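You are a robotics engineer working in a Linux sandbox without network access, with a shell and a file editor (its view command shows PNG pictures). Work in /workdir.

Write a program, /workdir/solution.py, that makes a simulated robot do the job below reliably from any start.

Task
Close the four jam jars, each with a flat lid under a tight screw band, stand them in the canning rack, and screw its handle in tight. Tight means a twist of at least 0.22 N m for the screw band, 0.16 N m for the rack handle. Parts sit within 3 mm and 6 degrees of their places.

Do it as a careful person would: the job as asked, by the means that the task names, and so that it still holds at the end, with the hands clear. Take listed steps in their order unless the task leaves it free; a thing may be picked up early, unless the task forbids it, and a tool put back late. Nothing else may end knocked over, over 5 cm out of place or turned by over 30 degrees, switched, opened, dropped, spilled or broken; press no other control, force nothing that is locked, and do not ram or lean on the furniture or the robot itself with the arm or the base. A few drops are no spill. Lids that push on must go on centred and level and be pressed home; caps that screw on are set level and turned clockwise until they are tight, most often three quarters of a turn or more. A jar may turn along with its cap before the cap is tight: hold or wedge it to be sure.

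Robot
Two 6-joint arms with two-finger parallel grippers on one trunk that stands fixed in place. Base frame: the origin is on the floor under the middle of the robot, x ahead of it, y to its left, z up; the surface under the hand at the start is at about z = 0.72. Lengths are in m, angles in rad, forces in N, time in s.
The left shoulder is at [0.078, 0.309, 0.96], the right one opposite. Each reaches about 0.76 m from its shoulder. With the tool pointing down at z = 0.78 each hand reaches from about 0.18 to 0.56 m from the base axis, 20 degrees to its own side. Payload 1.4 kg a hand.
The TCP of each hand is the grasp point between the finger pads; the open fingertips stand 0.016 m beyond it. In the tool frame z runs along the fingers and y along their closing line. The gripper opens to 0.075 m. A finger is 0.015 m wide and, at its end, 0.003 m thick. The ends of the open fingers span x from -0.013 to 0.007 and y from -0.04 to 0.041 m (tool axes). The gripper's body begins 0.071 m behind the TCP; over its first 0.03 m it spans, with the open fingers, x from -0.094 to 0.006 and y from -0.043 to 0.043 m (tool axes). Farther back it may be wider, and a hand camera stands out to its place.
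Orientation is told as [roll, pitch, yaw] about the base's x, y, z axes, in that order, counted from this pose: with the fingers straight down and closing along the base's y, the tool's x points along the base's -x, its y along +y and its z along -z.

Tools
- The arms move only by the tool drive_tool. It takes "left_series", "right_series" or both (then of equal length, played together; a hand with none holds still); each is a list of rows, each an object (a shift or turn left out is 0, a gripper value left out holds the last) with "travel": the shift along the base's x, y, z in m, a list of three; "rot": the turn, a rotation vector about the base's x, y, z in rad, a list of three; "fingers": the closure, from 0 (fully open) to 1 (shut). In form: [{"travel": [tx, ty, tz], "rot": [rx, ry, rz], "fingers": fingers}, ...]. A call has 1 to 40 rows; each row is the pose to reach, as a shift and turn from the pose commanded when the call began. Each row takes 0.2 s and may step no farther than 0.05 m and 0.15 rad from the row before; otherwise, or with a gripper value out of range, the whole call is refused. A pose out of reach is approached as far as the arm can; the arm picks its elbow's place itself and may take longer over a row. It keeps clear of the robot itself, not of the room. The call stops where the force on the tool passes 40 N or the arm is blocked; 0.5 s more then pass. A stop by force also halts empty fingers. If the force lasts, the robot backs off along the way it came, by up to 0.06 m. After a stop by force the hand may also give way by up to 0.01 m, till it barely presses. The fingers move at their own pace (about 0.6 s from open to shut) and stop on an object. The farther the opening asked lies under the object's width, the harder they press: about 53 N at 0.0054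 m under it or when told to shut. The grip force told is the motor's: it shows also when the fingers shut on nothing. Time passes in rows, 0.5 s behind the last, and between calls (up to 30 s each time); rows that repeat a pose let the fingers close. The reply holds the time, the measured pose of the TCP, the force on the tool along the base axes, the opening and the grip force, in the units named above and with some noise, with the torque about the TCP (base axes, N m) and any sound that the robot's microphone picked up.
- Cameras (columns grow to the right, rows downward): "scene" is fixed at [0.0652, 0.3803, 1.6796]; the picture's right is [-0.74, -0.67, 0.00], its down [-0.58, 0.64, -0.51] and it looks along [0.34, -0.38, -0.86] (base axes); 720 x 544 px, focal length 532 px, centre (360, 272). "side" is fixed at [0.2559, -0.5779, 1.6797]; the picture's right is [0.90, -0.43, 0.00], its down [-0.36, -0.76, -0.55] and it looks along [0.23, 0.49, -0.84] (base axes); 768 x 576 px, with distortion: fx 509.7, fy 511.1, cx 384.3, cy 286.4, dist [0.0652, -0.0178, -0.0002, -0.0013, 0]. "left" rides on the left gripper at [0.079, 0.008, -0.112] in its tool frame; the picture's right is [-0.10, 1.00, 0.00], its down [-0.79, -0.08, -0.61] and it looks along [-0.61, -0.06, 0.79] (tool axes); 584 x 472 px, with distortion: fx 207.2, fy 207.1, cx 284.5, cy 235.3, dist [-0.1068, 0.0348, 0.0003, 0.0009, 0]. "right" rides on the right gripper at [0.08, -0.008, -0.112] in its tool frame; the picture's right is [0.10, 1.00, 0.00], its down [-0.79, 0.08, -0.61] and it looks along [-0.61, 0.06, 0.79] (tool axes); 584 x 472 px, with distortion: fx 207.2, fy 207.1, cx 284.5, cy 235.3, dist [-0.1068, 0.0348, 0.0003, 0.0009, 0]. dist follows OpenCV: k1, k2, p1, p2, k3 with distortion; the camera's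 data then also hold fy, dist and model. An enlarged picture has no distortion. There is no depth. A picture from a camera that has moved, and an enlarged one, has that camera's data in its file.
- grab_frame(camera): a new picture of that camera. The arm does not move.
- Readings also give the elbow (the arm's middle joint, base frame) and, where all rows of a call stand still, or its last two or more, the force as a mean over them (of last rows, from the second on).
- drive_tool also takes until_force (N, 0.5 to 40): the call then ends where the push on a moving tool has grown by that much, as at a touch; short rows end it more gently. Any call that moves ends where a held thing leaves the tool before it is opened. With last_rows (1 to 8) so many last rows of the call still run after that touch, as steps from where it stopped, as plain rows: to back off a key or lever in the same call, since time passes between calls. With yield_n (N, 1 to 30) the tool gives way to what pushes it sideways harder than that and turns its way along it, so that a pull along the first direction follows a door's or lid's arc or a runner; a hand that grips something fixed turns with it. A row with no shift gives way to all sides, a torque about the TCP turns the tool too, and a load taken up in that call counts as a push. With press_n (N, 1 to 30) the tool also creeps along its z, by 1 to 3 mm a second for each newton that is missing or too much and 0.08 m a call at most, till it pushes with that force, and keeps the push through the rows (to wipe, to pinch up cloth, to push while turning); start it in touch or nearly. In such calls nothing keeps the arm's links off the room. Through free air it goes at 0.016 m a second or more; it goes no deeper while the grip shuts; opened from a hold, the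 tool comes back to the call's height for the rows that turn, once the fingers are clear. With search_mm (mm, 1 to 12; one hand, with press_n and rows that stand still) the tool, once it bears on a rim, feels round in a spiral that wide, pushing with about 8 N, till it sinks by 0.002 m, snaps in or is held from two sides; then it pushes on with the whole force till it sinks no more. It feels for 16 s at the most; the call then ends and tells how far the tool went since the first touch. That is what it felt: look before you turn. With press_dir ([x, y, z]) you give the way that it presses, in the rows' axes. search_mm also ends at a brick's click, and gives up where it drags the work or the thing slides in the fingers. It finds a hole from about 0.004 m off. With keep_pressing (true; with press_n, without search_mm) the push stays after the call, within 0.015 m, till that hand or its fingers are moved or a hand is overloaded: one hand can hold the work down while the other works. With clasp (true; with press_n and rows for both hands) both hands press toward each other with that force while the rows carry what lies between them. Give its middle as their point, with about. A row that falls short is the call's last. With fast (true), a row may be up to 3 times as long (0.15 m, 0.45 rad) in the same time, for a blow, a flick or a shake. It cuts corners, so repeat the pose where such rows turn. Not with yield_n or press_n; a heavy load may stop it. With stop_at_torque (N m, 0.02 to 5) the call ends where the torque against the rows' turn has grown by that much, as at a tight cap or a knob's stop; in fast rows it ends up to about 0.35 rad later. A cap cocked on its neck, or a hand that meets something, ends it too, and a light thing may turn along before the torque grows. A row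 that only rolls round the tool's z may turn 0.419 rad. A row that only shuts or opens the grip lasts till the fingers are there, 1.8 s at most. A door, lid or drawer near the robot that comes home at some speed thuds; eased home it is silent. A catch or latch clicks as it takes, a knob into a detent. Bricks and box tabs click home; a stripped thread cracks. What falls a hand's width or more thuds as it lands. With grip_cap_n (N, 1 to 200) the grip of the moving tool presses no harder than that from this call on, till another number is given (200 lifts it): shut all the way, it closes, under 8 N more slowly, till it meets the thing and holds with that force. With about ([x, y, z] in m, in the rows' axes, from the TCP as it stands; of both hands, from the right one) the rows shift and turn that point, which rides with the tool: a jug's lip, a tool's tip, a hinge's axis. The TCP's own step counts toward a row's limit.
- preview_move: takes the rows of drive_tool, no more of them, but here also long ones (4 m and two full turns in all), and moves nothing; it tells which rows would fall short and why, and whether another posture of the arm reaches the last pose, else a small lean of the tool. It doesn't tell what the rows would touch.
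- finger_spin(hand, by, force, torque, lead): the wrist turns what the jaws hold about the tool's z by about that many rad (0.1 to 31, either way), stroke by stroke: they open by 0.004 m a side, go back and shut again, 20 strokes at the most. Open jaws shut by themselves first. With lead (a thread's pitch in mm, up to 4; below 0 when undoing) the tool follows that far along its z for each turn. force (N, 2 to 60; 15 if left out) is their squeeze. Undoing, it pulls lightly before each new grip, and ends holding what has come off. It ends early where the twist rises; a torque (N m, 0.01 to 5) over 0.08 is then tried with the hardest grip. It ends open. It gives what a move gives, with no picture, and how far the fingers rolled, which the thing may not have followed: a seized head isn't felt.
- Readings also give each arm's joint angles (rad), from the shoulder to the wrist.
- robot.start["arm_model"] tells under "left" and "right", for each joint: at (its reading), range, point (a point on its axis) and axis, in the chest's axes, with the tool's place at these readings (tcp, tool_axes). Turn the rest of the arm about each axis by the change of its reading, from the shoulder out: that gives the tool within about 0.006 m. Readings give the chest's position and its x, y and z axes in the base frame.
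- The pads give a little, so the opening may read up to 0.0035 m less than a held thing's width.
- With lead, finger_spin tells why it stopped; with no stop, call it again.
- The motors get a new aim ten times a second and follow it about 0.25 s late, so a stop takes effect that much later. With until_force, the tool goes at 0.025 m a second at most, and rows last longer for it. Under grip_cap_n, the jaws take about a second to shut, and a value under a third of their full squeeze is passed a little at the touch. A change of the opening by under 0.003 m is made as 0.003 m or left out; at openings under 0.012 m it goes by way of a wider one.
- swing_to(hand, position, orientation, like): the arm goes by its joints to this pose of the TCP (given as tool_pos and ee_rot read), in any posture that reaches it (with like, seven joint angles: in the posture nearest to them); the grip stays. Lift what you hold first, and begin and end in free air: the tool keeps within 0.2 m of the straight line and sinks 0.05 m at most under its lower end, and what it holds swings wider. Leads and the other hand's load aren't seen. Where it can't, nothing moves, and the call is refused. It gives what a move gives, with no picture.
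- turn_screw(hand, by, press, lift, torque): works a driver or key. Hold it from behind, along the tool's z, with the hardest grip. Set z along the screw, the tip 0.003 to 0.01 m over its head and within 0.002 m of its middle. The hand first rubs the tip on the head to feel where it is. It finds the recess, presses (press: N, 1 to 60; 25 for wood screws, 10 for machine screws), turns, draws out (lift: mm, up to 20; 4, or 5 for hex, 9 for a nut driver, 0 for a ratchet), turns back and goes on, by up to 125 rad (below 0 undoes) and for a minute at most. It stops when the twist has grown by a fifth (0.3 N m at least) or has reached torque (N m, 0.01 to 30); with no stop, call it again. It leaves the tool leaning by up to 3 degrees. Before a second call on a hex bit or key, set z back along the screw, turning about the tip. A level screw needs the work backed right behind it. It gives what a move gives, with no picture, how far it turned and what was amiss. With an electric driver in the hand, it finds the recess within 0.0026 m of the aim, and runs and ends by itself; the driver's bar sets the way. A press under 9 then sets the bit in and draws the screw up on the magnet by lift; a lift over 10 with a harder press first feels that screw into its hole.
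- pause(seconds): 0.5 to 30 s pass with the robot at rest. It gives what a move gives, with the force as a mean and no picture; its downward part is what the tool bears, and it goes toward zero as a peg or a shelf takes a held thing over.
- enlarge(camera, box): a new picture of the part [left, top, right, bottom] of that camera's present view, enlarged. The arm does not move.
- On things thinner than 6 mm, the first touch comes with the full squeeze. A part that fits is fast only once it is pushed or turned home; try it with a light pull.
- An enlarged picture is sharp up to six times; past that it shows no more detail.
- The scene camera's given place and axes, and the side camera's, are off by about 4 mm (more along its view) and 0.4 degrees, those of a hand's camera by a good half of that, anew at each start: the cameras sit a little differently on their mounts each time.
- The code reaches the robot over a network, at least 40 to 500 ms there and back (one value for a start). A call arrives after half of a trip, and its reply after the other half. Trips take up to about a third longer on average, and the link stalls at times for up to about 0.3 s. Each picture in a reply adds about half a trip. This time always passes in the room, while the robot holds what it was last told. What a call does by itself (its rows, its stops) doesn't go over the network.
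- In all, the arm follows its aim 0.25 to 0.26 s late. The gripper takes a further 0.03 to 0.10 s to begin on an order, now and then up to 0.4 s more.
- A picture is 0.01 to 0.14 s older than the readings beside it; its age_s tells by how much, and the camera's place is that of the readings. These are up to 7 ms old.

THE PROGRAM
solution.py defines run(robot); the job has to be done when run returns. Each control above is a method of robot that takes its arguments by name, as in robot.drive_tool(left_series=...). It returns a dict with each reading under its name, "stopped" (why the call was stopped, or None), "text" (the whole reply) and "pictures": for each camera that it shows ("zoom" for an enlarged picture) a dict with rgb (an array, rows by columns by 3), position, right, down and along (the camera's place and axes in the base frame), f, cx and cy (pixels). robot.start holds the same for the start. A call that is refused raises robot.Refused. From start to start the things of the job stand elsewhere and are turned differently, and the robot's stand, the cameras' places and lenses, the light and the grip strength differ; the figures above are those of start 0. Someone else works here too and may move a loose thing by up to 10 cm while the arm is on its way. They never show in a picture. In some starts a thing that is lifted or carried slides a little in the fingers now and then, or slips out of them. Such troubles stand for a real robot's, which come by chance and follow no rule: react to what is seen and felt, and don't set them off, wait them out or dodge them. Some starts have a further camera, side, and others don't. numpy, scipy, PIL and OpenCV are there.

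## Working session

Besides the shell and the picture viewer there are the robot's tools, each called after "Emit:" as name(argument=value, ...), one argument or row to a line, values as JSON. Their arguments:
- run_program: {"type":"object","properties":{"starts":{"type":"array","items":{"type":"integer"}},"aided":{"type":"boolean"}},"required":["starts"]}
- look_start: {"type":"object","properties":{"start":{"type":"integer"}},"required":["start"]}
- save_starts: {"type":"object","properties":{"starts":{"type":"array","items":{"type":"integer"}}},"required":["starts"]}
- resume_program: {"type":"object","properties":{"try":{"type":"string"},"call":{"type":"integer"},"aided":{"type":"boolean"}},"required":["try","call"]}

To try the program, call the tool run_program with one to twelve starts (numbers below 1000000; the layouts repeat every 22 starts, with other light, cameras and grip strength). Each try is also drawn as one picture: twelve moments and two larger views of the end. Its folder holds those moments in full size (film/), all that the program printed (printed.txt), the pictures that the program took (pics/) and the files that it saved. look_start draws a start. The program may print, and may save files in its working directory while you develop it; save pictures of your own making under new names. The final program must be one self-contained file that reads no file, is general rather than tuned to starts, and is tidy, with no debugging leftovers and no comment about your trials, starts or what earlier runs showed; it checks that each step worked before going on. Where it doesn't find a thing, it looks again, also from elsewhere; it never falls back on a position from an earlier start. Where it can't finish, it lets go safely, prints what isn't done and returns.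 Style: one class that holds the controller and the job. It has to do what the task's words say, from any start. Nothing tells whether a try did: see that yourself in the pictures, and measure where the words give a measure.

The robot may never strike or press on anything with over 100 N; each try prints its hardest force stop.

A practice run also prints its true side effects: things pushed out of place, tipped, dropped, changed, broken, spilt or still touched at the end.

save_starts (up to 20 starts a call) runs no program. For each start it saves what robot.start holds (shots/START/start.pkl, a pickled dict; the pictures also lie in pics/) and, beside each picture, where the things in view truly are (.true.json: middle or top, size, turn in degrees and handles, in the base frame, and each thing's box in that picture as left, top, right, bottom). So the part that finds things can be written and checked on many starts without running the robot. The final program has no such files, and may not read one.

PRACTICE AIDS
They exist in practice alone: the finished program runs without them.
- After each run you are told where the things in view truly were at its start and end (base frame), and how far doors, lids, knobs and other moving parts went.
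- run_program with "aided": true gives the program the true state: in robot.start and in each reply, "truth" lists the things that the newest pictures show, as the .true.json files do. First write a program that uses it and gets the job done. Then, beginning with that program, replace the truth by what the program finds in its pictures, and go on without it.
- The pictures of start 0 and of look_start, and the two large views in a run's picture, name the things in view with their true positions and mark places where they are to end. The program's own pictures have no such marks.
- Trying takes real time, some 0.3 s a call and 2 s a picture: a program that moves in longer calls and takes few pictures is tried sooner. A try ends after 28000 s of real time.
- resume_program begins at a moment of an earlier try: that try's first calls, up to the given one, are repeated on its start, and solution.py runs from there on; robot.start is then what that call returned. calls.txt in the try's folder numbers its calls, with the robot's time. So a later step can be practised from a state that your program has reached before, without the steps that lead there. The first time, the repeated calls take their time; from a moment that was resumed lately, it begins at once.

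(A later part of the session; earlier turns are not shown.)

```bash
cd /workdir && cat src/g_cal.py src/h_plan.py src/h_see.py
```

```text
    # ---- calibrating

    def park(self, arm):
        """Takes the hand up and out to its own side."""
        bearing = 1.2 * arm.side
        rest = frame(arm.shoulder + 0.27 * heading(bearing) - 0.01 * UP, hand_turn(bearing, 0.0))
        if dist(arm.pose[:3, 3], rest[:3, 3]) > 0.03:
            self.travel(arm, rest)

    def find_rack(self, least):
        """Finds the rack with the scene's camera; gives its pose as that tells it."""
        middle = frame([0.52, -0.05, RACK_Z], np.eye(3))
        view = self.look(None, middle[:3, 3], 0.7)
        level = np.array([0.02, 0.02, 1e-4, 1e-4, 1e-4, 1e-4])
        pose, _ = search(PLATE, *scatter(middle, [0.22, 0.28, 0, 0, 0, 0], 4000), [view], level, 0.012, 6)
        view = self.look(None, pose[:3, 3], 0.25)
        pose, _ = search(PLATE, *scatter(pose, [0.01, 0.01, 0, 0, 0, 0], 200), [view], level)
        poses = scatter(frame(pose[:3, 3], self.rack.pose[:3, :3]), [0.002, 0.002, 0, 0, 0, np.pi / 4], 3000)
        pose, score = search(HOLES, *poses, [view], [0.01, 0.01, 0.005, 0.006, 0.006, 0.05], 0.002)
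        if score < least:
            raise Trouble("the rack isn't seen")
        self.rack.pose = frame(np.r_[pose[:2, 3], RACK_Z], align(pose[:3, 2], UP) @ pose[:3, :3])
        return pose

    def prepare(self):
        """Sets the scene's camera and then the arms right by the rack."""
        seen = self.find_rack(0.45)
        self.scene = self.rack.pose @ inverse(seen) @ self.scene
        for arm in self.arms:
            arm.ready = arm.ready or self.calibrate(arm)
            if not arm.ready:
                raise Trouble(f"the {arm.name} hand's camera doesn't find the rack")
        beside = [(0.535, self.rack.place[1] + 0.285 * side, BOARD_Z - BOARD_HALF[2]) for side in (1, -1)]
        self.things += [Thing("board", frame(place, np.eye(3))) for place in beside]

    def outlooks(self, arm, place):
        """Many poses high over the work from which the hand's camera sees a place."""
        low, high = [-0.15, 0.24, 0.89, -0.1, -1.6, -0.9], [0.85, 0.6, 0.98, 0.75, 1.6, 0.9]
        aside, reach, height, tilt, spin, skew = self.random.uniform(low, high, (20000, 6)).T
        bearing = arm.bearing(place) + arm.side * aside
        places = arm.shoulder * [1, 1, 0] + reach[:, None] * heading(bearing) + height[:, None] * UP
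        poses = frame(places, hand_turn(bearing + skew, tilt, spin - skew))
        joints, cameras = arm.joints_for(poses), poses @ arm.eye
        x, y, depth = np.einsum("ni,nij->jn", place - cameras[:, :3, 3], cameras[:, :3, :3])
        away = np.sqrt(x ** 2 + y ** 2 + depth ** 2)
        return poses[(arm.room(joints) > 0.2) & (arm.body_room(joints) > 0.02) & (0.3 < places[:, 0])
                     & (places[:, 0] < 0.56) & (away < 0.38) & (arm.side * places[:, 1] > -0.08)
                     & (np.abs(x) < 0.85 * depth) & (-0.8 * depth < y)
                     & (y < np.where(np.abs(x) < 0.6 * depth, -0.2, 0.2) * depth)
                     & (cameras[:, 2, 3] - place[2] > 0.6 * away)]

    def stations(self, arm, place, count):
        """Outlooks on a place that are unlike each other."""
        poses = self.outlooks(arm, place)
        if not len(poses):
            return []
        joints = arm.joints_for(poses) * [3, 2, 2, 1.5, 1.5, 1]
        chosen = [int(np.argmin(np.linalg.norm(joints - joints.mean(0), axis=1)))]
        while len(chosen) < count:
            chosen.append(int(np.argmax(np.linalg.norm(joints[:, None] - joints[chosen], axis=-1).min(1))))
        return poses[chosen]

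    def calibrate(self, arm):
        """Learns where the hand truly is, from the rack and the fingertips as its camera sees them."""
        arm.sightings, fingertips = [], []
        for station in self.stations(arm, self.rack.place, 12):
            self.travel(arm, station)
            here = arm.pose @ arm.mount()
            if len(fingertips) < 3:
                view = self.look(arm, arm.pose[:3, 3], 0.1, bare=True)
                view.pose = inverse(here) @ view.pose
                fingertips.append(view)
            doubt = (0.035, 0.12, 0.12) if len(arm.sightings) < 3 else (0.015, 0.04, 0.04)
            pose, score = fit_rack([self.look(arm, self.rack.place, 0.25)], self.rack.pose, *doubt)
            if score > 0.55:
                arm.sightings.append((arm.joints + arm.play, inverse(here) @ pose, self.rack.pose))
                misses = arm.calibrate()
                if misses.max() > 4:
                    del arm.sightings[int(np.argmax(misses))]
            if len(arm.sightings) >= 8:
                break
        slack = np.array([0.007, 0.004, 0.007, 0.001, 0.001, 0.001])
        tips, _ = search(finger_outline(arm.gap), *scatter(np.eye(4), slack, 300), fingertips, slack, 0.002)
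        arm.usual[12:15], arm.doubt[12:15] = -tips[:3, 3], 0.0007
        self.park(arm)
        return len(arm.sightings) >= 6 and arm.calibrate().max() < 4

    # ---- travelling

    def other(self, arm):
        return self.arms[arm is self.arms[0]]

    def obstacles(self, *left_out):
        """What a hand has to keep clear of."""
        left_out += tuple(arm.held for arm in self.arms)
        return [thing for thing in self.things if thing not in left_out]

    def bulk(self, arm, gap=None):
        """Balls that fill the hand and outline what it holds."""
        balls = hand_balls(max(arm.gap, gap or 0))
        if not arm.held:
            return balls
        corners = carry(arm.grip, arm.held.corners())
        return np.vstack([balls, np.c_[corners, np.full(len(corners), 0.001)]])

    def travel(self, arm, goal, gap=None):
        """Takes the hand and what it holds to a pose, over everything that lies between."""
        start, balls, things = arm.pose, self.bulk(arm, gap), [*self.obstacles(), self.other(arm)]
        closest = min(arm.body_room(arm.joints), 0) - 0.005
        for detour in (0.0, 0.06, 0.12):
            for level in np.arange(min(start[2, 3], goal[2, 3]), 1.05, 0.012):
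                up, down = (self.climb(arm, pose, level) for pose in (start, goal))
                if up is None or down is None:
                    break
                halfway = arm.joints_for(shifted(arm.pose_at((up[-1] + down[-1]) / 2), [detour, 0, 0]))
                across = np.vstack([np.linspace(up[-1], halfway, 25), np.linspace(halfway, down[-1], 25)])
                if (clearance(arm.pose_at(across), balls, things).min() > 0.014
                        and arm.body_room(across).min() > closest and arm.room(halfway) > 0):
                    self.move(arm, [*up, halfway, *down[::-1]], 0.6 if arm.held else 1.0, gap=gap)
                    return arm.rebase()
        raise Trouble("there is no free way")

    def climb(self, arm, pose, level):
        """Joint angles from a pose up to a level, if there is a way; the hand draws in where it has to."""
        rise = max(level - pose[2, 3], 0)
        for inward in (0.0, 0.3, 0.8):
            top = shifted(pose, rise * (UP - inward * heading(arm.bearing(pose[:3, 3]))))
            path = np.vstack([arm.joints_for(pose), self.line(arm, pose, top)])
            if arm.room(path[-1]) > 0.02 or not rise:
                return path
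        return None

    def rise(self, arm, height):
        path = self.climb(arm, arm.pose, arm.place[2] + height)
        if path is not None:
            self.move(arm, path, 0.4)

    # ---- keeping track of the things

    def parts(self, kind):
        return [thing for thing in self.things if thing.kind == kind]

    def pose_of(self, thing):
        return next((arm.pose @ arm.grip for arm in self.arms if arm.held is thing), thing.pose)

    def unhidden(self, view, subject=None):
        """A view without the known things that may stand before a subject; with none, without them all."""
        depth = np.inf if subject in (None, self.rack) else dist(view.eye, self.pose_of(subject)[:3, 3])
        before = [thing for thing in self.things if thing is not subject and thing.kind in LOOSE
                  and dist(view.eye, self.pose_of(thing)[:3, 3]) < depth]
        return view.without(carry(self.pose_of(thing), hull) for thing in before for hull in thing.hulls())

    def look_at(self, thing, source):
        size = {"rack": 0.25, "handle": 0.16}.get(thing.kind, 0.12)
        return self.unhidden(self.look(source, self.pose_of(thing)[:3, 3], size), thing)

    def lose(self, thing, doubt=False):
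        """Forgets where a thing is; with doubt, it may never have been there."""
        if thing in self.things and thing is not self.rack:
            self.things.remove(thing)
            self.lost.append(thing)
            self.ghosts += [thing] * doubt

    def stand(self, thing):
        """Sets an upright jar's pose down on the table, the rack or a board; its band stays as high as it is."""
        if thing.kind == "jar" and thing.upright:
            ground = BOARD_Z if thing.place[2] > 0.762 else TABLE_Z
            level = 0.033 + (RACK_Z if dist(thing.place[:2], self.rack.place[:2]) < 0.09 else ground)
            if thing.stage == BANDED:
                thing.cap = np.clip(thing.cap + thing.place[2] - level, BAND_SEAT, BAND_START)
            thing.pose = frame(np.r_[thing.place[:2], level], np.eye(3))

    def sight(self, thing, arm):
        """Finds a thing's exact pose with the hand's camera."""
        for again in (False, True):
            if again:
                self.rise(arm, 0.025)
            if thing.locate([self.look_at(thing, arm)]):
                return
        self.lose(thing, doubt=True)
        raise Trouble(f"the {thing.kind} isn't where it should be")

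    def check_grip(self, arm):
        """Sees how the thing lies in the fingers."""
        if abs(arm.gap - arm.pinch.width) > 0.004:
            raise Trouble(f"the {arm.held.kind} has slipped")
        view = self.look_at(arm.held, arm)
        view.pose = inverse(arm.pose) @ view.pose
        slack = np.array([0.004, 0.001, 0.004, 0.005, 0.02, 0.005])
        grip, plainness = arm.held.follow(arm.grip, [view], slack, [3, 1, 3, 1, 20, 1], 30)
        if plainness > 1:
            arm.grip = frame(grip[:3, 3], align(arm.grip[:3, 2], grip[:3, 2]) @ arm.grip[:3, :3])

    def gauge(self, arm):
        """Measures from several sides how the thing in the hand stands to the rack under it."""
        helper, thing, views = self.other(arm), arm.held, []
        foot = carry(arm.pose @ arm.grip, thing.foot)
        poses = self.outlooks(helper, (foot + self.rack.place) / 2)
        poses = poses[clearance(poses, hand_balls(OPEN), [arm]) > 0.03]
        sights = (poses @ helper.eye)[:, :3, 3] - foot
        free = arm.distance(foot + np.linspace(0.1, 1, 19)[:, None, None] * sights).min(0, initial=0.02) > 0.015
        poses, sights = poses[free][:400], unit(sights[free][:400])
        spread = np.abs(np.cross(sights[:, None], sights)[..., 2])
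        pair = poses[list(np.unravel_index(np.argmax(spread), spread.shape))] if len(poses) else []
        for source, station in [(None, None), (arm, None), *((helper, pose) for pose in pair)]:
            if station is not None:
                self.travel(helper, station)
            with suppress(Trouble):
                rack = copy(self.rack)
                if rack.locate([self.look_at(self.rack, source)]):
                    views.append(self.look_at(thing, source))
                    views[-1].pose = self.rack.pose @ inverse(rack.pose) @ views[-1].pose
        self.park(helper)
        if len(views) < 2:
            raise Trouble("the rack isn't where it was")
        slack = np.array([0.005, 0.005, 0.005, 0.08, 0.08, 1e-4])
        pose, plainness = thing.follow(arm.pose @ arm.grip, views, slack, [2, 2, 2, 3, 3, 1], 0)
        if plainness < 1:
            raise Trouble(f"the {thing.kind} isn't seen in the hand")
        grip = inverse(arm.pose) @ pose
        arm.grip = frame(grip[:3, 3], align(arm.grip[:3, 2], grip[:3, 2]) @ arm.grip[:3, :3])

    def missing(self, kind):
        """How many things of a kind are neither known nor on a jar."""
        used = sum(jar.stage >= {"lid": LIDDED, "band": BANDED}.get(kind, np.inf) for jar in self.parts("jar"))
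        return (1 if kind == "handle" else 4) - used - len(self.parts(kind))

    def confirm(self, thing, views):
        """Tells whether a thing may still be about where it was; one that has shifted is followed."""
        views, probe = [self.unhidden(view, thing) for view in views], copy(thing)
        showing = views[1:2] if thing is self.rack else best_views(views, thing.place)
        covered = thing.kind == "jar" and any(dist(part.place, thing.place + BAND_START * UP) < 0.02
                                              for part in self.parts("lid") + self.parts("band"))
        if covered or not showing:
            return True
        if not probe.locate(showing):
            return False
        if dist(probe.place, thing.place) > 0.012 or thing is self.rack:
            thing.pose = probe.pose
        return True

    def finds(self, kind, views):
        """What looks like a missing thing of a kind, as (merit, thing).

        A find counts for less where such a thing was wrongly taken to be, or as a jar that has shed a screwed band.
        """
        lost = [thing for thing in self.lost if thing.kind == kind]
        highest = max([BARE] + [thing.stage + 1 for thing in lost])
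        closed = kind == "jar" and sum(thing.screwed > 0 for thing in lost) >= self.missing(kind)
        found = [item for form in FORMS if form.kind == kind and form.stage <= highest
                 for item in find(form, [self.unhidden(view) for view in views], self.obstacles(),
                                  self.missing(kind) + 3)]
        if kind == "handle":
            handle = Thing(kind, shifted(self.rack.pose, HANDLE_START * UP))
            showing = best_views([self.unhidden(view, handle) for view in views], handle.place)
            found.append((1.3 * handle.locate(showing) if showing else 0, handle))
        if closed:
            found = [(plainness + (0.15 if thing.stage == BANDED else -0.55), thing) for plainness, thing in found
                     if thing.stage == BANDED or thing.upright]
        ghosts = [ghost.place for ghost in self.ghosts if ghost.kind == kind]
        return [(plainness - 0.25 * sum(dist(thing.place, ghost) < 0.02 for ghost in ghosts), thing)
                for plainness, thing in found if plainness > 1]

    def seek(self, kind, views, least):
        """Adds to what is known the missing things of a kind that the views show so plainly."""
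        for merit, thing in sorted(self.finds(kind, views), key=lambda item: -item[0] - 0.3 * item[1].stage):
            apart = all(dist(thing.place, other.place) > 0.04 for other in self.parts(kind))
            if merit > least and apart and self.missing(kind) > 0:
                self.adopt(thing)

    def adopt(self, thing):
        """Takes a find for real; it is the nearest lost thing of its kind, and as far screwed as that was."""
        lost = [old for old in self.lost if old.kind == thing.kind]
        self.things.append(thing)
        self.stand(thing)
        if thing.kind == "lid" and not lost and thing.upright and 0.744 < thing.place[2] < 0.75:
            self.things.append(Thing("pedestal", thing.pose))
        if lost:
            was = min(lost, key=lambda old: dist(old.place, thing.place) + 0.1 * abs(old.stage - thing.stage))
            self.lost.remove(was)
            if was.stage == thing.stage == BANDED or (thing.kind == "handle" and self.mounted(thing)):
                thing.screwed, thing.tight = was.screwed, was.tight
                thing.cap = was.cap if was.tight else thing.cap

    def glance(self, arm, place):
        """Wide pictures of a place from two standpoints of the hand's camera."""
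        views = []
        for station in self.stations(arm, place, 3)[::2]:
            self.travel(arm, station)
            views.append(self.look(arm, place, 0.42))
        self.park(arm)
        return views

    def survey(self):
        """Checks that everything is where it is thought to be, and looks for what is not."""
        views = [self.look(None, np.array([0.5, y, BOARD_Z]), 0.5) for y in (-0.42, -0.1, 0.22)]
        before = self.rack.pose
        riders = [*filter(self.racked, self.parts("jar")), *filter(self.mounted, self.parts("handle"))]
        if not self.confirm(self.rack, views):
            self.find_rack(0.2)
        for rider in riders:
            rider.pose = self.rack.pose @ inverse(before) @ rider.pose
        for kind in LOOSE[::-1]:
            for thing in self.parts(kind):
                if thing in self.obstacles() and not self.confirm(thing, views):
                    self.lose(thing)
        for attempt, least in enumerate((1.3, 1.15, -np.inf)):
            if not any(self.missing(kind) > 0 for kind in LOOSE):
                return
            places = [thing.place for thing in self.lost[-2:] if not attempt]
            for place in places or [board.place - [0.12 * attempt, 0, 0] for board in self.parts("board")]:
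                free = [arm for arm in self.arms if not arm.held] or self.arms
                views += self.glance(min(free, key=lambda arm: dist(arm.shoulder, place)), place)
            for board in self.parts("board"):
                board.pose = find_board(board.pose, views)
            for kind in LOOSE:
                if self.missing(kind) > 0 and (kind == "jar" or attempt == 2 or not self.missing("jar")):
                    self.seek(kind, views, least)
```

```bash
cd /workdir && cat src/i_pick.py
```

```text
    # ---- planning

    def ease(self, arm, poses, gap, things):
        """How easily the hand takes each pose and leaves it again: 1 is freely, 0 hardly, -0.1 not at all."""
        flat = poses.reshape(-1, 4, 4)
        ease, balls = np.full(len(flat), 1.1), hand_balls(gap)
        for rise in (0.0, 0.05, 0.02):
            able = np.flatnonzero(ease > -0.1)
            stops = frame(flat[able, :3, 3] + way_out(flat[able]) * rise, flat[able, :3, :3])
            joints = arm.joints_for(stops)
            room = arm.room(joints)
            ease[able] = np.min([ease[able], (room - 0.06) / 0.4, 1 + 0.1 * room], 0)
            keep = ease[able] > -0.1
            if not keep.any():
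                break
            free = clearance(stops[keep], balls, things) + self.leeway
            ease[able[keep]] = np.min([ease[able[keep]], free / 0.01, arm.body_room(joints[keep]) / 0.015], 0)
        return np.minimum(ease, ease * arm.steadiness(arm.joints_for(flat))).reshape(poses.shape[:-2])

    def comfort(self, arm, thing, pose, *left_out):
        """How well each grip suits a thing at a pose: the easier and the more upright the better."""
        local = grips(thing.pinch)
        hands = pose @ local
        ease = self.ease(arm, hands, thing.pinch.gap, self.obstacles(thing, *left_out))
        lean, roll = np.arccos(-hands[..., 2, 2].clip(-1, 1)), np.abs(hands[..., 2, 1])
        return np.where(ease > 0, ease - 0.6 * lean - roll - 0.5 * endwise(local), -np.inf)

    def free_spots(self, thing):
        """Places on the table before the robot, and how far each is from everything else."""
        x, y = np.meshgrid(np.arange(0.29, 0.39, 0.02), np.arange(-0.46, 0.29, 0.02))
        places = np.stack([x, y, TABLE_Z + 0.01 + 0 * x], -1).reshape(-1, 3)
        free = np.min([other.distance(places) + 0.03 * (other.kind in ("board", "rack"))
                       for other in self.things if other is not thing], 0)
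        return places * [1, 1, 0], free

    def rests(self, thing):
        """Poses in which a thing can be put down on the way, to be taken anew."""
        places, free = self.free_spots(thing)
        merit = np.minimum(free, 0.12) - 0.3 * np.abs(places[:, 0] - 0.33)
        spots = [places[np.argmax(merit - 0.4 * np.abs(places[:, 1] - y))] for y in (-0.3, -0.15, 0.0, 0.15, 0.3)]
        others = [other for other in self.obstacles(thing) if other.kind in LOOSE]
        pedestals = [pedestal.pose for pedestal in self.parts("pedestal") if thing.kind == "lid"
                     and all(other.distance(pedestal.place) > 0.028 for other in others)]
        return pedestals + [frame(spot + (TABLE_Z + height) * UP, rot(tilt * heading(bearing)))
                            for spot in spots for height, tilt in RESTING[thing.kind]
                            for bearing in (AROUND[::6] if tilt else AROUND[:1])]

    def placings(self, arm, goal, *left_out):
        """The hand's poses that have what it holds at a goal, spun about its own axis, and how easy each is."""
        hands = spun(goal, AROUND) @ inverse(arm.grip)
        return hands, self.ease(arm, hands, arm.pinch.gap, self.obstacles(*left_out))

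    def route(self, thing, goal, *left_out, stops=0):
        """How best to take a thing to a goal with so many stops: (merit, arm, pose of the hand, first stop)."""
        best, vias = (-np.inf, None, None, None), self.rests(thing) if stops else []
        ahead = {arm: self.comfort(arm, thing, goal, *left_out).max(1) for arm in self.arms}
        ends = [(goal, ahead, np.inf)]
        resting = [{arm: self.comfort(arm, thing, via).max(1) for arm in self.arms} for via in vias]
        for _ in range(stops):
            ends = [(via, here, max(min(np.minimum(here[arm], there[arm]).max(), onward)
                                    for _, there, onward in ends for arm in self.arms))
                    for via, here in zip(vias, resting)]
        for arm in self.arms:
            taking = self.comfort(arm, thing, thing.pose)
            for end, there, onward in ends:
                legs = np.array(np.broadcast_arrays(taking, there[arm][:, None], min(onward, 1.1)))
                merit = legs.min(0) + 0.2 * legs.sum(0) + self.random.normal(0, 0.03 * self.troubles, taking.shape)
                if merit.max() > best[0]:
                    hand = thing.pose @ grips(thing.pinch)[np.unravel_index(np.argmax(merit), merit.shape)]
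                    best = (merit.max(), arm, hand, end)
        return best

    # ---- picking and placing

    def fetch(self, things, goal, *left_out):
        """Picks up the handiest of some things for a goal and gives the arm; None if it was only relayed."""
        for arm in self.arms:
            if arm.held in things:
                return arm if self.placings(arm, goal, *left_out)[1].max() > -0.1 else self.stow(arm)
        for stops in range(3):
            plans = [(*self.route(thing, goal, *left_out, stops=stops), thing) for thing in things]
            merit, arm, hand, end, thing = max(plans, key=lambda plan: plan[0])
            if merit > -np.inf:
                self.take(arm, thing, hand)
                return self.put(arm, end) if stops else arm
        raise OutOfReach(things)

    def take(self, arm, thing, hand):
        """Looks at a thing from close by and picks it up."""
        self.park(self.other(arm))
        self.stow(arm)
        turn = (inverse(thing.pose) @ hand)[:3, :3]
        for _ in range(3):
            self.travel(arm, shifted(hand, 0.04 * way_out(hand)), thing.pinch.gap)
            expected = thing.pose
            self.sight(thing, arm)
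            hand = thing.pose @ grips(thing.pinch, turn)
            if dist(thing.place, expected[:3, 3]) < 0.008 and between(thing.axis, expected[:3, 2]) < 0.15:
                return self.grasp(arm, thing, hand)
            if self.ease(arm, hand, thing.pinch.gap, self.obstacles(thing)) <= -0.1:
                break
        raise Trouble(f"the {thing.kind} isn't where it was")

    def grasp(self, arm, thing, hand):
        pinch = thing.pinch
        if endwise(inverse(thing.pose) @ hand):
            pinch = pinch._replace(width=pinch.length)
        self.glide(arm, hand, 0.25)
        if self.settle(arm, hand, (0, 0, pinch.depth), (0.0015, 0.0015, 0.0015)) > 0.006:
            self.lose(thing)
            raise Trouble(f"the hand doesn't get to the {thing.kind}")
        if thing.kind == "lid" and pinch.depth > 0.0125:
            self.glide(arm, shifted(arm.pose, -0.003 * UP), 0.1)
        self.fingers(arm, 0, pinch.force)
        if abs(arm.gap - pinch.width) > 0.004:
            self.lose(thing, doubt=True)
            raise Trouble(f"the fingers missed the {thing.kind}")
        arm.held, arm.pinch, arm.grip = thing, pinch, centred(inverse(arm.pose) @ thing.pose)

    def bring(self, arm, goal, rise, target=None):
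        """Takes what is in the hand high over a goal, and sees how it lies and where the goal's target is."""
        hands, ease = self.placings(arm, goal, target)
        if ease.max() <= -0.1:
            raise Trouble(f"no room to put the {arm.held.kind}")
        merit = ease + (ease > 0) - np.abs(hands[:, 2, 1]) - 0.6 * hands[:, 2, 2]
        best = np.argmax(np.where(ease > -0.1, merit, -np.inf))
        goal = spun(goal, AROUND[best])
        aside = -0.02 * hands[best, :3, 0] * [1, 1, 0] * (target is not None and target.kind == "jar")
        self.travel(arm, shifted(hands[best], aside + (rise + 0.025) * UP))
        self.check_grip(arm)
        if not target:
            return goal
        before = target.pose
        self.sight(target, arm)
        if dist(target.place, before[:3, 3]) > 0.012:
            raise Trouble(f"the {target.kind} isn't where it was")
        return target.pose @ inverse(before) @ goal

    def guide(self, arm, stops, pace):
        """Takes what the hand holds through these poses."""
        hands = [arm.pose, *(stop @ inverse(arm.grip) for stop in stops)]
        self.move(arm, np.vstack([self.line(arm, a, b) for a, b in zip(hands, hands[1:])]), pace)

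    def hover(self, arm, pose):
        """Comes down to a pose with what the hand holds, and gets its lower end exactly there."""
        self.guide(arm, [shifted(pose, 0.012 * UP), pose], 0.2)
        self.centre(arm, pose)

    def centre(self, arm, pose):
        self.settle(arm, pose @ inverse(arm.grip), carry(arm.grip, arm.held.foot), (0.0005, 0.0005, 0.0015))

    def put(self, arm, goal, short=0.0):
        """Sets what the hand holds down, or lets go of it so far over its place."""
        over = self.bring(arm, shifted(goal, short * UP), 0.004)
        self.guide(arm, [shifted(over, 0.016 * UP), shifted(over, 0.004 * UP)], 0.2)
        if arm.held.kind == "lid":
            self.centre(arm, shifted(over, 0.002 * UP))
        self.guide(arm, [shifted(over, -0.001 * UP)], 0.1)
        thing = self.release(arm)
        thing.pose = frame(np.r_[thing.place[:2], goal[2, 3]], over[:3, :3])
        self.sight(thing, arm)

    def stow(self, arm):
        """Frees the hand of what it holds, in whichever way that can be put down."""
        if arm.held:
            plans = [(rest[2, 2] - 400 * short + 9 * min(self.placings(arm, shifted(rest, short * UP))[1].max(), 0.3),
                      rest, short) for rest in self.rests(arm.held) for short in (0.0, 0.007)]
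            self.put(arm, *max(plans, key=first)[1:])

    def set_down(self, arm):
        """Lowers what the hand still holds as far as there is room, and lets go of it."""
        if arm.held:
            path = arm.feasible(self.line(arm, arm.pose, shifted(arm.pose, -0.3 * UP)))
            free = np.cumprod(clearance(arm.pose_at(path), self.bulk(arm), self.obstacles()) > 0) > 0
            self.move(arm, [arm.joints, *path[free]], 0.3)
            self.release(arm)

    def insert(self, arm, goal, rise, sink, pecks=7):
        """Lowers what the hand holds so far from over a goal; where it lands on a rim, it tries a little aside."""
        self.hover(arm, shifted(goal, rise * UP))
        for aside in PECKS[:pecks]:
            over = shifted(goal, aside + rise * UP)
            if aside.any():
                self.guide(arm, [over], 0.1)
                self.centre(arm, over)
            self.guide(arm, [shifted(over, -(sink + 0.005) * UP)], 0.1)
            if (arm.pose @ arm.grip)[2, 3] < over[2, 3] - sink:
                return shifted(goal, aside)
            self.guide(arm, [over], 0.1)
        raise Trouble(f"the {arm.held.kind} doesn't go in")

    def relax(self, arm):
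        if arm.straining:
            with suppress(Trouble):
                self.move(arm, [arm.joints], 0.5)

    def release(self, arm, gap=None):
        """Opens the fingers and takes the hand up and away; gives what it held."""
        self.relax(arm)
        thing, arm.held = arm.held, None
        thing.pose = arm.pose @ arm.grip
        self.stand(thing)
        self.fingers(arm, gap or arm.pinch.gap)
        arm.rebase()
        self.move(arm, arm.feasible(self.line(arm, arm.pose, shifted(arm.pose, 0.035 * way_out(arm.pose)))), 0.4)
        return thing

    # ---- screwing

    def strokes(self, arm, thing):
        """The best pose to take an upright thing in for a clockwise stroke, and how long that stroke is."""
        hands = thing.pose @ grips(thing.pinch._replace(tilt=0.8))
        ease = self.ease(arm, hands, thing.pinch.gap, self.obstacles(thing))
        ahead = np.minimum.accumulate([np.roll(ease, k, 1) for k in range(26)])
        steps = np.sum(ahead > 0, 0) - 1
        merit = steps + 0.25 * ahead.clip(0).sum(0) - 15 * np.arccos(-hands[..., 2, 2].clip(-1, 1))
        best = np.unravel_index(np.argmax(np.where(steps > 0, merit, -np.inf)), merit.shape)
        return hands[best], max(steps[best], 0) * STEP

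    def regrip(self, arm, thing):
        """Takes an upright thing, turned back as far as the arm allows; gives the stroke that is free."""
        if arm.held:
            self.release(arm)
        hand, stroke = self.strokes(arm, thing)
        if not stroke:
            raise Trouble(f"no room to turn the {thing.kind}")
        self.take(arm, thing, hand)
        return stroke

    def turn(self, arm, seat, by, push, step=np.pi):
        """Turns what the hand holds clockwise about an upright axis, in steps; tells if the hand is held back.

        The wrist is a spring: where it lags behind its aim by LAG, it twists with a quarter of a newton metre.
        """
        self.move(arm, [arm.joints], 0.5, push=push)
        start = arm.pose @ arm.grip
        start = frame(np.r_[seat[:2], start[2, 3]], align(start[:3, 2], UP) @ start[:3, :3])
        path = arm.feasible(arm.joints_for(spun(start, np.linspace(0, -by, 2 + int(by / 0.1))) @ inverse(arm.grip)))
        for piece in np.array_split(path, max(1, round(len(path) * 0.1 / step))):
            self.move(arm, piece, 0.8, push=push)
            if self.lag(arm, piece[-1]) > LAG:
                return True
        return False

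    @staticmethod
    def lag(arm, joints):
        return rotvec(arm.pose[:3, :3] @ arm.pose_at(joints)[:3, :3].T)[2]

    def meeting(self, arm):
        """Poses for the hand that holds a jar by its band and for the other one to hold its glass."""
        helper, count = self.other(arm), 40000
        low, high = [0.3, -0.2, 0.81, -0.4, -0.4, 0, 0, 1.4], [0.42, 0.2, 0.95, 0.4, 0.4, 6.3, 6.3, 1.75]
        *place, pitch, roll, spin, around, tilt = np.random.default_rng(0).uniform(low, high, (count, 8)).T
        jars = frame(np.transpose(place), euler("XYZ", pitch, roll, spin))
        turns = hand_turn(around, np.where(np.arange(count) % 2, tilt, -tilt))
        sides = jars @ frame(-0.008 * UP - turns @ [-0.001, 0, 0.003], turns)
        stops = [(helper, sides), (arm, jars @ inverse(arm.grip)), (arm, spun(jars, -0.5) @ inverse(arm.grip)),
                 (helper, sides @ frame(-0.06 * UP, np.eye(3)))]
        able, ease = np.arange(count), np.ones(count)
        for hand, poses in stops:
            ease[able] = np.minimum(ease[able], (hand.room(hand.joints_for(poses[able])) - 0.1) / 0.25)
            able = able[ease[able] > 0]
        for hand, poses in stops:
            free = clearance(poses[able], self.bulk(hand), self.obstacles())
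            free = np.minimum(free, hand.body_room(hand.joints_for(poses[able])))
            ease[able] = np.minimum(ease[able], (free - 0.01) / 0.015)
        for _, poses in stops[1:3]:
            free = clearance(arm.pose @ inverse(poses[able]) @ sides[able], hand_balls(OPEN), [arm], floor=-1.0)
            ease[able] = np.minimum(ease[able], (free - 0.008) / 0.012)
        merit = np.where(ease > 0, ease - 6 * jars[:, 2, 3] - 0.8 * np.hypot(pitch, roll), -np.inf)
        best = int(np.argmax(merit))
        if ease[best] <= 0:
            raise Trouble("no room for both hands")
        return stops[1][1][best], sides[best]

    def strain(self, arm, twist):
        """Twists what the hand holds until it turns no more; gives the twist that the wrist then bears."""
        for _ in range(14):
            before = arm.pose
            self.move(arm, [arm.joints], 0.3, twist=twist)
            axis = (arm.pose @ arm.grip)[:3, 2]
            if abs(rotvec(arm.pose[:3, :3] @ before[:3, :3].T) @ axis) < 0.005 or arm.room(arm.joints) < 0.15:
                break
        return float(arm.torque @ axis)
```

```bash
cd /workdir && cat src/j_job.py
```

```text
    # ---- the job

    def worker(self, thing):
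        """The arm that turns an upright thing best, and its longest stroke."""
        strokes = [(arm, self.strokes(arm, thing)[1]) for arm in self.arms]
        return max(strokes, key=lambda found: found[1] - 3 * dist(found[0].shoulder, thing.place))

    def side_for(self, jar):
        """The side to close a jar on: two go to each, as the lids do."""
        return 1 if sum(other.place[1] > jar.place[1] for other in self.parts("jar")) < 2 else -1

    def on_bench(self, jar):
        x, y, z = jar.place
        placed = z < 0.761 and 0.26 < x < 0.41 and (jar.stage > BARE or self.side_for(jar) * (y + 0.04) > 0.1)
        return jar.upright and placed and self.worker(jar)[1] > 2.0

    def bench(self, jar):
        """Stands a jar where it can be worked on from above."""
        places, free = self.free_spots(jar)
        side = self.side_for(jar)
        aside = side * (places[:, 1] + 0.04)
        merit = np.minimum(free, 0.08) - 0.2 * np.abs(places[:, 0] - 0.32) - 0.08 * np.abs(aside - 0.26)
        goal = frame(places[np.argmax(merit - (aside < 0.115))] + (TABLE_Z + 0.033) * UP, np.eye(3))
        arm = self.fetch([jar], goal)
        if arm:
            self.put(arm, goal)

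    def cover(self, jar):
        """Lays the next part on a jar: first a lid, then a band."""
        kind, seat = ("lid", LID_SEAT) if jar.stage == BARE else ("band", BAND_START)
        goal, parts = shifted(jar.pose, (seat + 0.0075) * UP), self.parts(kind)
        if not parts:
            raise Trouble(f"no {kind} is seen")
        part = min(parts, key=lambda part: dist(part.place, goal[:3, 3]))
        if part in self.obstacles() and dist(part.place, goal[:3, 3]) < 0.03:
            arm = self.worker(jar)[0]
            self.park(self.other(arm))
            self.stow(arm)
            self.square(arm, jar, part)
        else:
            beside = [part for part in parts if (part.place[1] + 0.04) * (jar.place[1] + 0.04) > 0]
            in_hand = [part for part in parts if part not in self.obstacles()]
            arm = self.fetch(in_hand or (self.troubles < 2 and beside) or parts, goal, jar)
            if not arm:
                return
            if kind == "band":
                self.thread(arm, jar)
            else:
                self.hover(arm, shifted(self.bring(arm, goal, 0.0, jar), (0.0095 - arm.pinch.depth) * UP))
            part = self.release(arm, arm.pinch.width + 0.014)
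        for squeezes in range(4):
            self.sight(part, arm)
            off = part.place - jar.place - seat * UP
            if dist(off[:2]) < 0.0018 and off[2] < 0.003 and between(part.axis, UP) < 0.08:
                self.things.remove(part)
                jar.stage, jar.cap = jar.stage + 1, seat
                return
            if dist(off[:2]) > 0.009 or squeezes == 3:
                raise Trouble(f"the {kind} doesn't sit on its jar")
            self.square(arm, jar, part)

    def thread(self, arm, jar):
        """Sets the band in the hand on a jar's thread: tilted, its low side catches the neck, then it is levelled."""
        for _ in range(4):
            goal = shifted(self.bring(arm, shifted(jar.pose, (BAND_START + 0.0075) * UP), 0.002, jar), -0.0075 * UP)
            plans = []
            for way in unit((goal @ inverse(arm.grip))[:3, 0] * [1, 1, 0]) * [[1], [-1]]:
                level = shifted(goal, 0.0015 * UP - 0.0025 * way)
                tilted = turned(level, 0.26 * np.cross(UP, way), level[:3, 3] + 0.0263 * way - 0.007 * UP)
                ease = self.ease(arm, tilted @ inverse(arm.grip), arm.gap, self.obstacles(jar))
                plans.append((min(ease, 0.6), way, tilted, level))
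            _, way, tilted, level = max(plans, key=first)
            start, grip = shifted(tilted, 0.006 * way + 0.012 * UP), arm.grip
            self.guide(arm, [start], 0.3)
            self.settle(arm, start @ inverse(grip), grip[:3, 3], (0.0012, 0.0012, 0.0012))
            home = shifted(goal, -0.001 * way - 0.002 * UP)
            self.guide(arm, [shifted(tilted, 0.006 * way), tilted, level, home], 0.1)
            self.check_grip(arm)
            band = arm.pose @ arm.grip
            if band[2, 3] < goal[2, 3] + 0.0013 and between(grip[:3, 2], arm.grip[:3, 2]) < 0.08:
                return self.guide(arm, [shifted(band, max(goal[2, 3] - band[2, 3], 0) * UP)], 0.1)
            self.guide(arm, [shifted(band, 0.015 * UP)], 0.1)
        raise Trouble("the band doesn't go over the jar's neck")

    def square(self, arm, jar, part):
        """Centres a lid or a band by squeezing it together with the glass under it, which is as wide."""
        pinch = part.pinch._replace(height=0.012 if part.kind == "band" else 0.026, depth=0.012, tilt=0.3)
        hands = jar.pose @ grips(pinch).reshape(-1, 4, 4)
        ease = self.ease(arm, hands, OPEN, self.obstacles(jar, part))
        along = np.abs(hands[:, :2, 1] @ unit(part.place[:2] - jar.place[:2]))
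        hand = hands[np.argmax(np.where(ease > 0, 0.3 * ease + along - 2 * hands[:, 2, 2], -np.inf))]
        self.travel(arm, shifted(hand, 0.05 * UP), OPEN)
        self.glide(arm, hand, 0.25)
        self.settle(arm, hand, (0, 0, 0), (0.0015, 0.0015, 0.0015))
        self.fingers(arm, 0, 7)
        closing = arm.pose[:3, 1] * [1, 1, 0]
        jar.pose = shifted(jar.pose, closing * (closing @ (arm.place - jar.place)))
        part.pose = shifted(part.pose, closing * (closing @ (arm.place - part.place)))
        self.fingers(arm, OPEN)
        self.glide(arm, shifted(hand, 0.05 * UP))

    def screw_on(self, jar):
        """Runs the band down its thread, then tightens it while the other hand holds the glass."""
        arm = self.worker(jar)[0]
        self.stow(self.other(arm))
        for _ in range(9):
            stroke = self.regrip(arm, jar)
            if jar.screwed > BAND_TURN and jar.cap < BAND_SEAT + 0.004:
                return self.tighten(arm, jar)
            stroke = min(stroke, max(BAND_TURN - jar.screwed + 0.1, 1.0))
            self.turn(arm, jar.place, stroke, 11)
            jar.screwed += stroke
        raise Trouble("the band doesn't go down its thread")

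    def tighten(self, arm, jar):
        """Lifts a jar by its band, takes the glass with the other hand and twists the two against each other."""
        spot, helper, back = jar.pose, self.other(arm), frame(-0.06 * UP, np.eye(3))
        hand, side = self.meeting(arm)
        self.travel(arm, hand)
        self.check_grip(arm)
        self.travel(helper, side @ back, OPEN)
        side = arm.pose @ inverse(hand) @ side
        try:
            self.glide(helper, side, 0.25)
            self.settle(helper, side, (0, 0, 0), (0.002, 0.002, 0.002))
            self.fingers(helper, 0)
            twist = self.strain(arm, BAND_TWIST) if abs(helper.gap - PINCH["jar"].width) < 0.004 else 0.0
        finally:
            self.relax(arm)
            self.fingers(helper, OPEN)
            self.glide(helper, helper.pose @ back)
        self.park(helper)
        jar.tight = twist > 0.33
        if jar.tight:
            arm.grip, jar.cap = arm.grip @ frame((jar.cap - BAND_SEAT) * UP, np.eye(3)), BAND_SEAT
        else:
            jar.screwed = BAND_TURN - np.pi
        self.put(arm, spot)

    def rack_jar(self, jars):
        """Stands one of the jars in the farthest free ring."""
        seats = [self.rack.pose @ frame(ring + 0.033 * UP, np.eye(3)) for ring in RINGS]
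        standing = [jar for jar in self.parts("jar") if jar not in jars]
        free = [seat for seat in seats if all(dist(seat[:3, 3], jar.place) > 0.03 for jar in standing)]
        goal = max(free, key=lambda seat: seat[0, 3])
        arm = self.fetch(jars, goal, self.rack)
        if arm:
            goal = self.insert(arm, self.bring(arm, goal, 0.035, self.rack), 0.035, 0.009)
            self.guide(arm, [shifted(goal, -0.001 * UP)], 0.15)
            self.sight(self.release(arm), arm)

    def racked(self, jar):
        off = carry(self.rack.pose, RINGS + 0.033 * UP) - jar.place
        return jar.upright and np.linalg.norm(off / [0.02, 0.02, 0.008], axis=1).min() < 1

    def mounted(self, handle):
        off = handle.place - self.rack.place - HANDLE_SEAT * UP
        centred_on_rack = dist(off / [0.012, 0.012, 0.012]) < 1 or handle.screwed > 2 * np.pi
        return handle in self.obstacles() and handle.upright and centred_on_rack

    def mount(self, handle):
        """Stands the handle on the rack's stud."""
        seat = shifted(self.rack.pose, HANDLE_START * UP)
        arm = self.fetch([handle], seat, self.rack)
        if arm:
            self.stow(self.other(arm))
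            seat = self.bring(arm, seat, 0.04)
            self.gauge(arm)
            self.insert(arm, seat, 0.015, 0.008)
            self.guide(arm, [shifted(arm.pose @ arm.grip, (seat - arm.pose @ arm.grip)[2, 3] * UP)], 0.1)
            self.release(arm).pose = seat

    def screw_in(self, handle):
        """Turns the handle down its thread, and on until it resists two short turns in a row."""
        arm = self.worker(handle)[0]
        for _ in range(24):
            stroke = self.regrip(arm, handle) - STEP
            stuck = self.turn(arm, handle.place, stroke, 12, 0.25)
            handle.tight = stuck and all(self.turn(arm, handle.place, 0.09, 12) for _ in range(2))
            handle.screwed += stroke
            height = max(HANDLE_START - HANDLE_PITCH * handle.screwed / (2 * np.pi), HANDLE_SEAT)
            self.release(arm).pose = frame(np.r_[handle.place[:2], RACK_Z + height], np.eye(3))
            if handle.tight:
                return self.sight(handle, arm)
        raise Trouble("the handle doesn't get tight")

    def undone(self):
        """What is still to do, in words."""
        jars, handles = self.parts("jar"), self.parts("handle")
        closed, racked = sum(jar.tight for jar in jars), sum(self.racked(jar) for jar in jars)
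        fast = any(handle.tight and self.mounted(handle) for handle in handles)
        return [words for words, left in ((f"{4 - closed} jars aren't closed tight", closed < 4),
                                          (f"{4 - racked} jars aren't in the rack", racked < 4),
                                          ("the handle isn't screwed in tight", not fast)) if left]

    def steps_left(self):
        """The steps that may be taken next, each with its thing, the most fitting first."""
        jars = sorted(self.parts("jar"), key=lambda jar: (not jar.upright, jar.place[0]))
        open_jars = [jar for jar in jars if not jar.tight]
        ready = sorted(filter(self.on_bench, open_jars), key=lambda jar: -jar.stage)
        loose = [jar for jar in jars if not self.racked(jar)]
        if open_jars:
            held = [arm.held.kind for arm in self.arms if arm.held]
            return ([(self.cover, jar) for jar in ready if ("lid", "band", None)[jar.stage] in held]
                    + [(self.bench, jar) for jar in open_jars if jar not in ready]
                    + [(self.screw_on if jar.stage == BANDED else self.cover, jar) for jar in ready])
        if self.missing("jar"):
            raise Trouble("a jar isn't seen")
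        if loose:
            return [(self.rack_jar, loose)]
        if self.missing("handle"):
            raise Trouble("the handle isn't seen")
        return [(self.screw_in if self.mounted(handle) else self.mount, handle) for handle in self.parts("handle")]

    def next_step(self):
        """Takes the first step that is within reach."""
        *steps, (last, thing) = self.steps_left()
        for step, other in steps:
            with suppress(OutOfReach):
                return step(other)
        return last(thing)

    def recover(self):
        """Takes the hands clear after a step that failed; what is being carried stays in them."""
        for arm in self.arms:
            self.relax(arm)
            self.call("pause", seconds=0.5)
            if arm.held and abs(arm.gap - arm.pinch.width) > 0.004:
                arm.held.pose = arm.pose @ arm.grip
                self.lose(arm.held)
                arm.held = None
            if arm.held and dist(((arm.pose @ arm.grip)[:3, 3] - arm.held.place) / [0.025, 0.025, 0.008]) < 1:
                self.release(arm)
            elif arm.place[2] < 0.88:
                if not arm.held:
                    self.fingers(arm, OPEN if arm.gap > 0.02 else 0.05)
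                self.rise(arm, 0.04)
        for arm in self.arms:
            self.park(arm)

    def work(self):
        """Does the job, and takes it up again after each step that fails; tells what is left undone."""
        steps = 0
        while self.troubles < 8 and steps < 150:
            try:
                self.recover()
                if not all(arm.ready for arm in self.arms):
                    self.prepare()
                self.survey()
                if not self.undone():
                    return []
                while self.undone() and steps < 150:
                    steps += 1
                    self.next_step()
                    self.troubles, self.leeway = 0, LEEWAY
            except (Trouble, self.robot.Refused) as trouble:
                print("Trying again:", trouble)
                self.troubles += 1
                if isinstance(trouble, OutOfReach):
                    self.leeway = min(self.leeway + 0.001, 0.004)
                    for thing in trouble.things:
                        if not thing.tight:
                            self.lose(thing, doubt=True)
        self.let_go()
        return self.undone()

    def let_go(self):
        """Puts down what the hands still hold and takes them clear."""
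        for arm in self.arms:
            for step in (self.stow, self.set_down, self.relax, partial(self.rise, height=0.04), self.park):
                try:
                    step(arm)
                except (Trouble, self.robot.Refused) as trouble:
                    print("While letting go:", trouble)


def run(robot):
    undone = Canner(robot).work()
    print("Not done: " + "; ".join(undone) if undone else "Done.")
```

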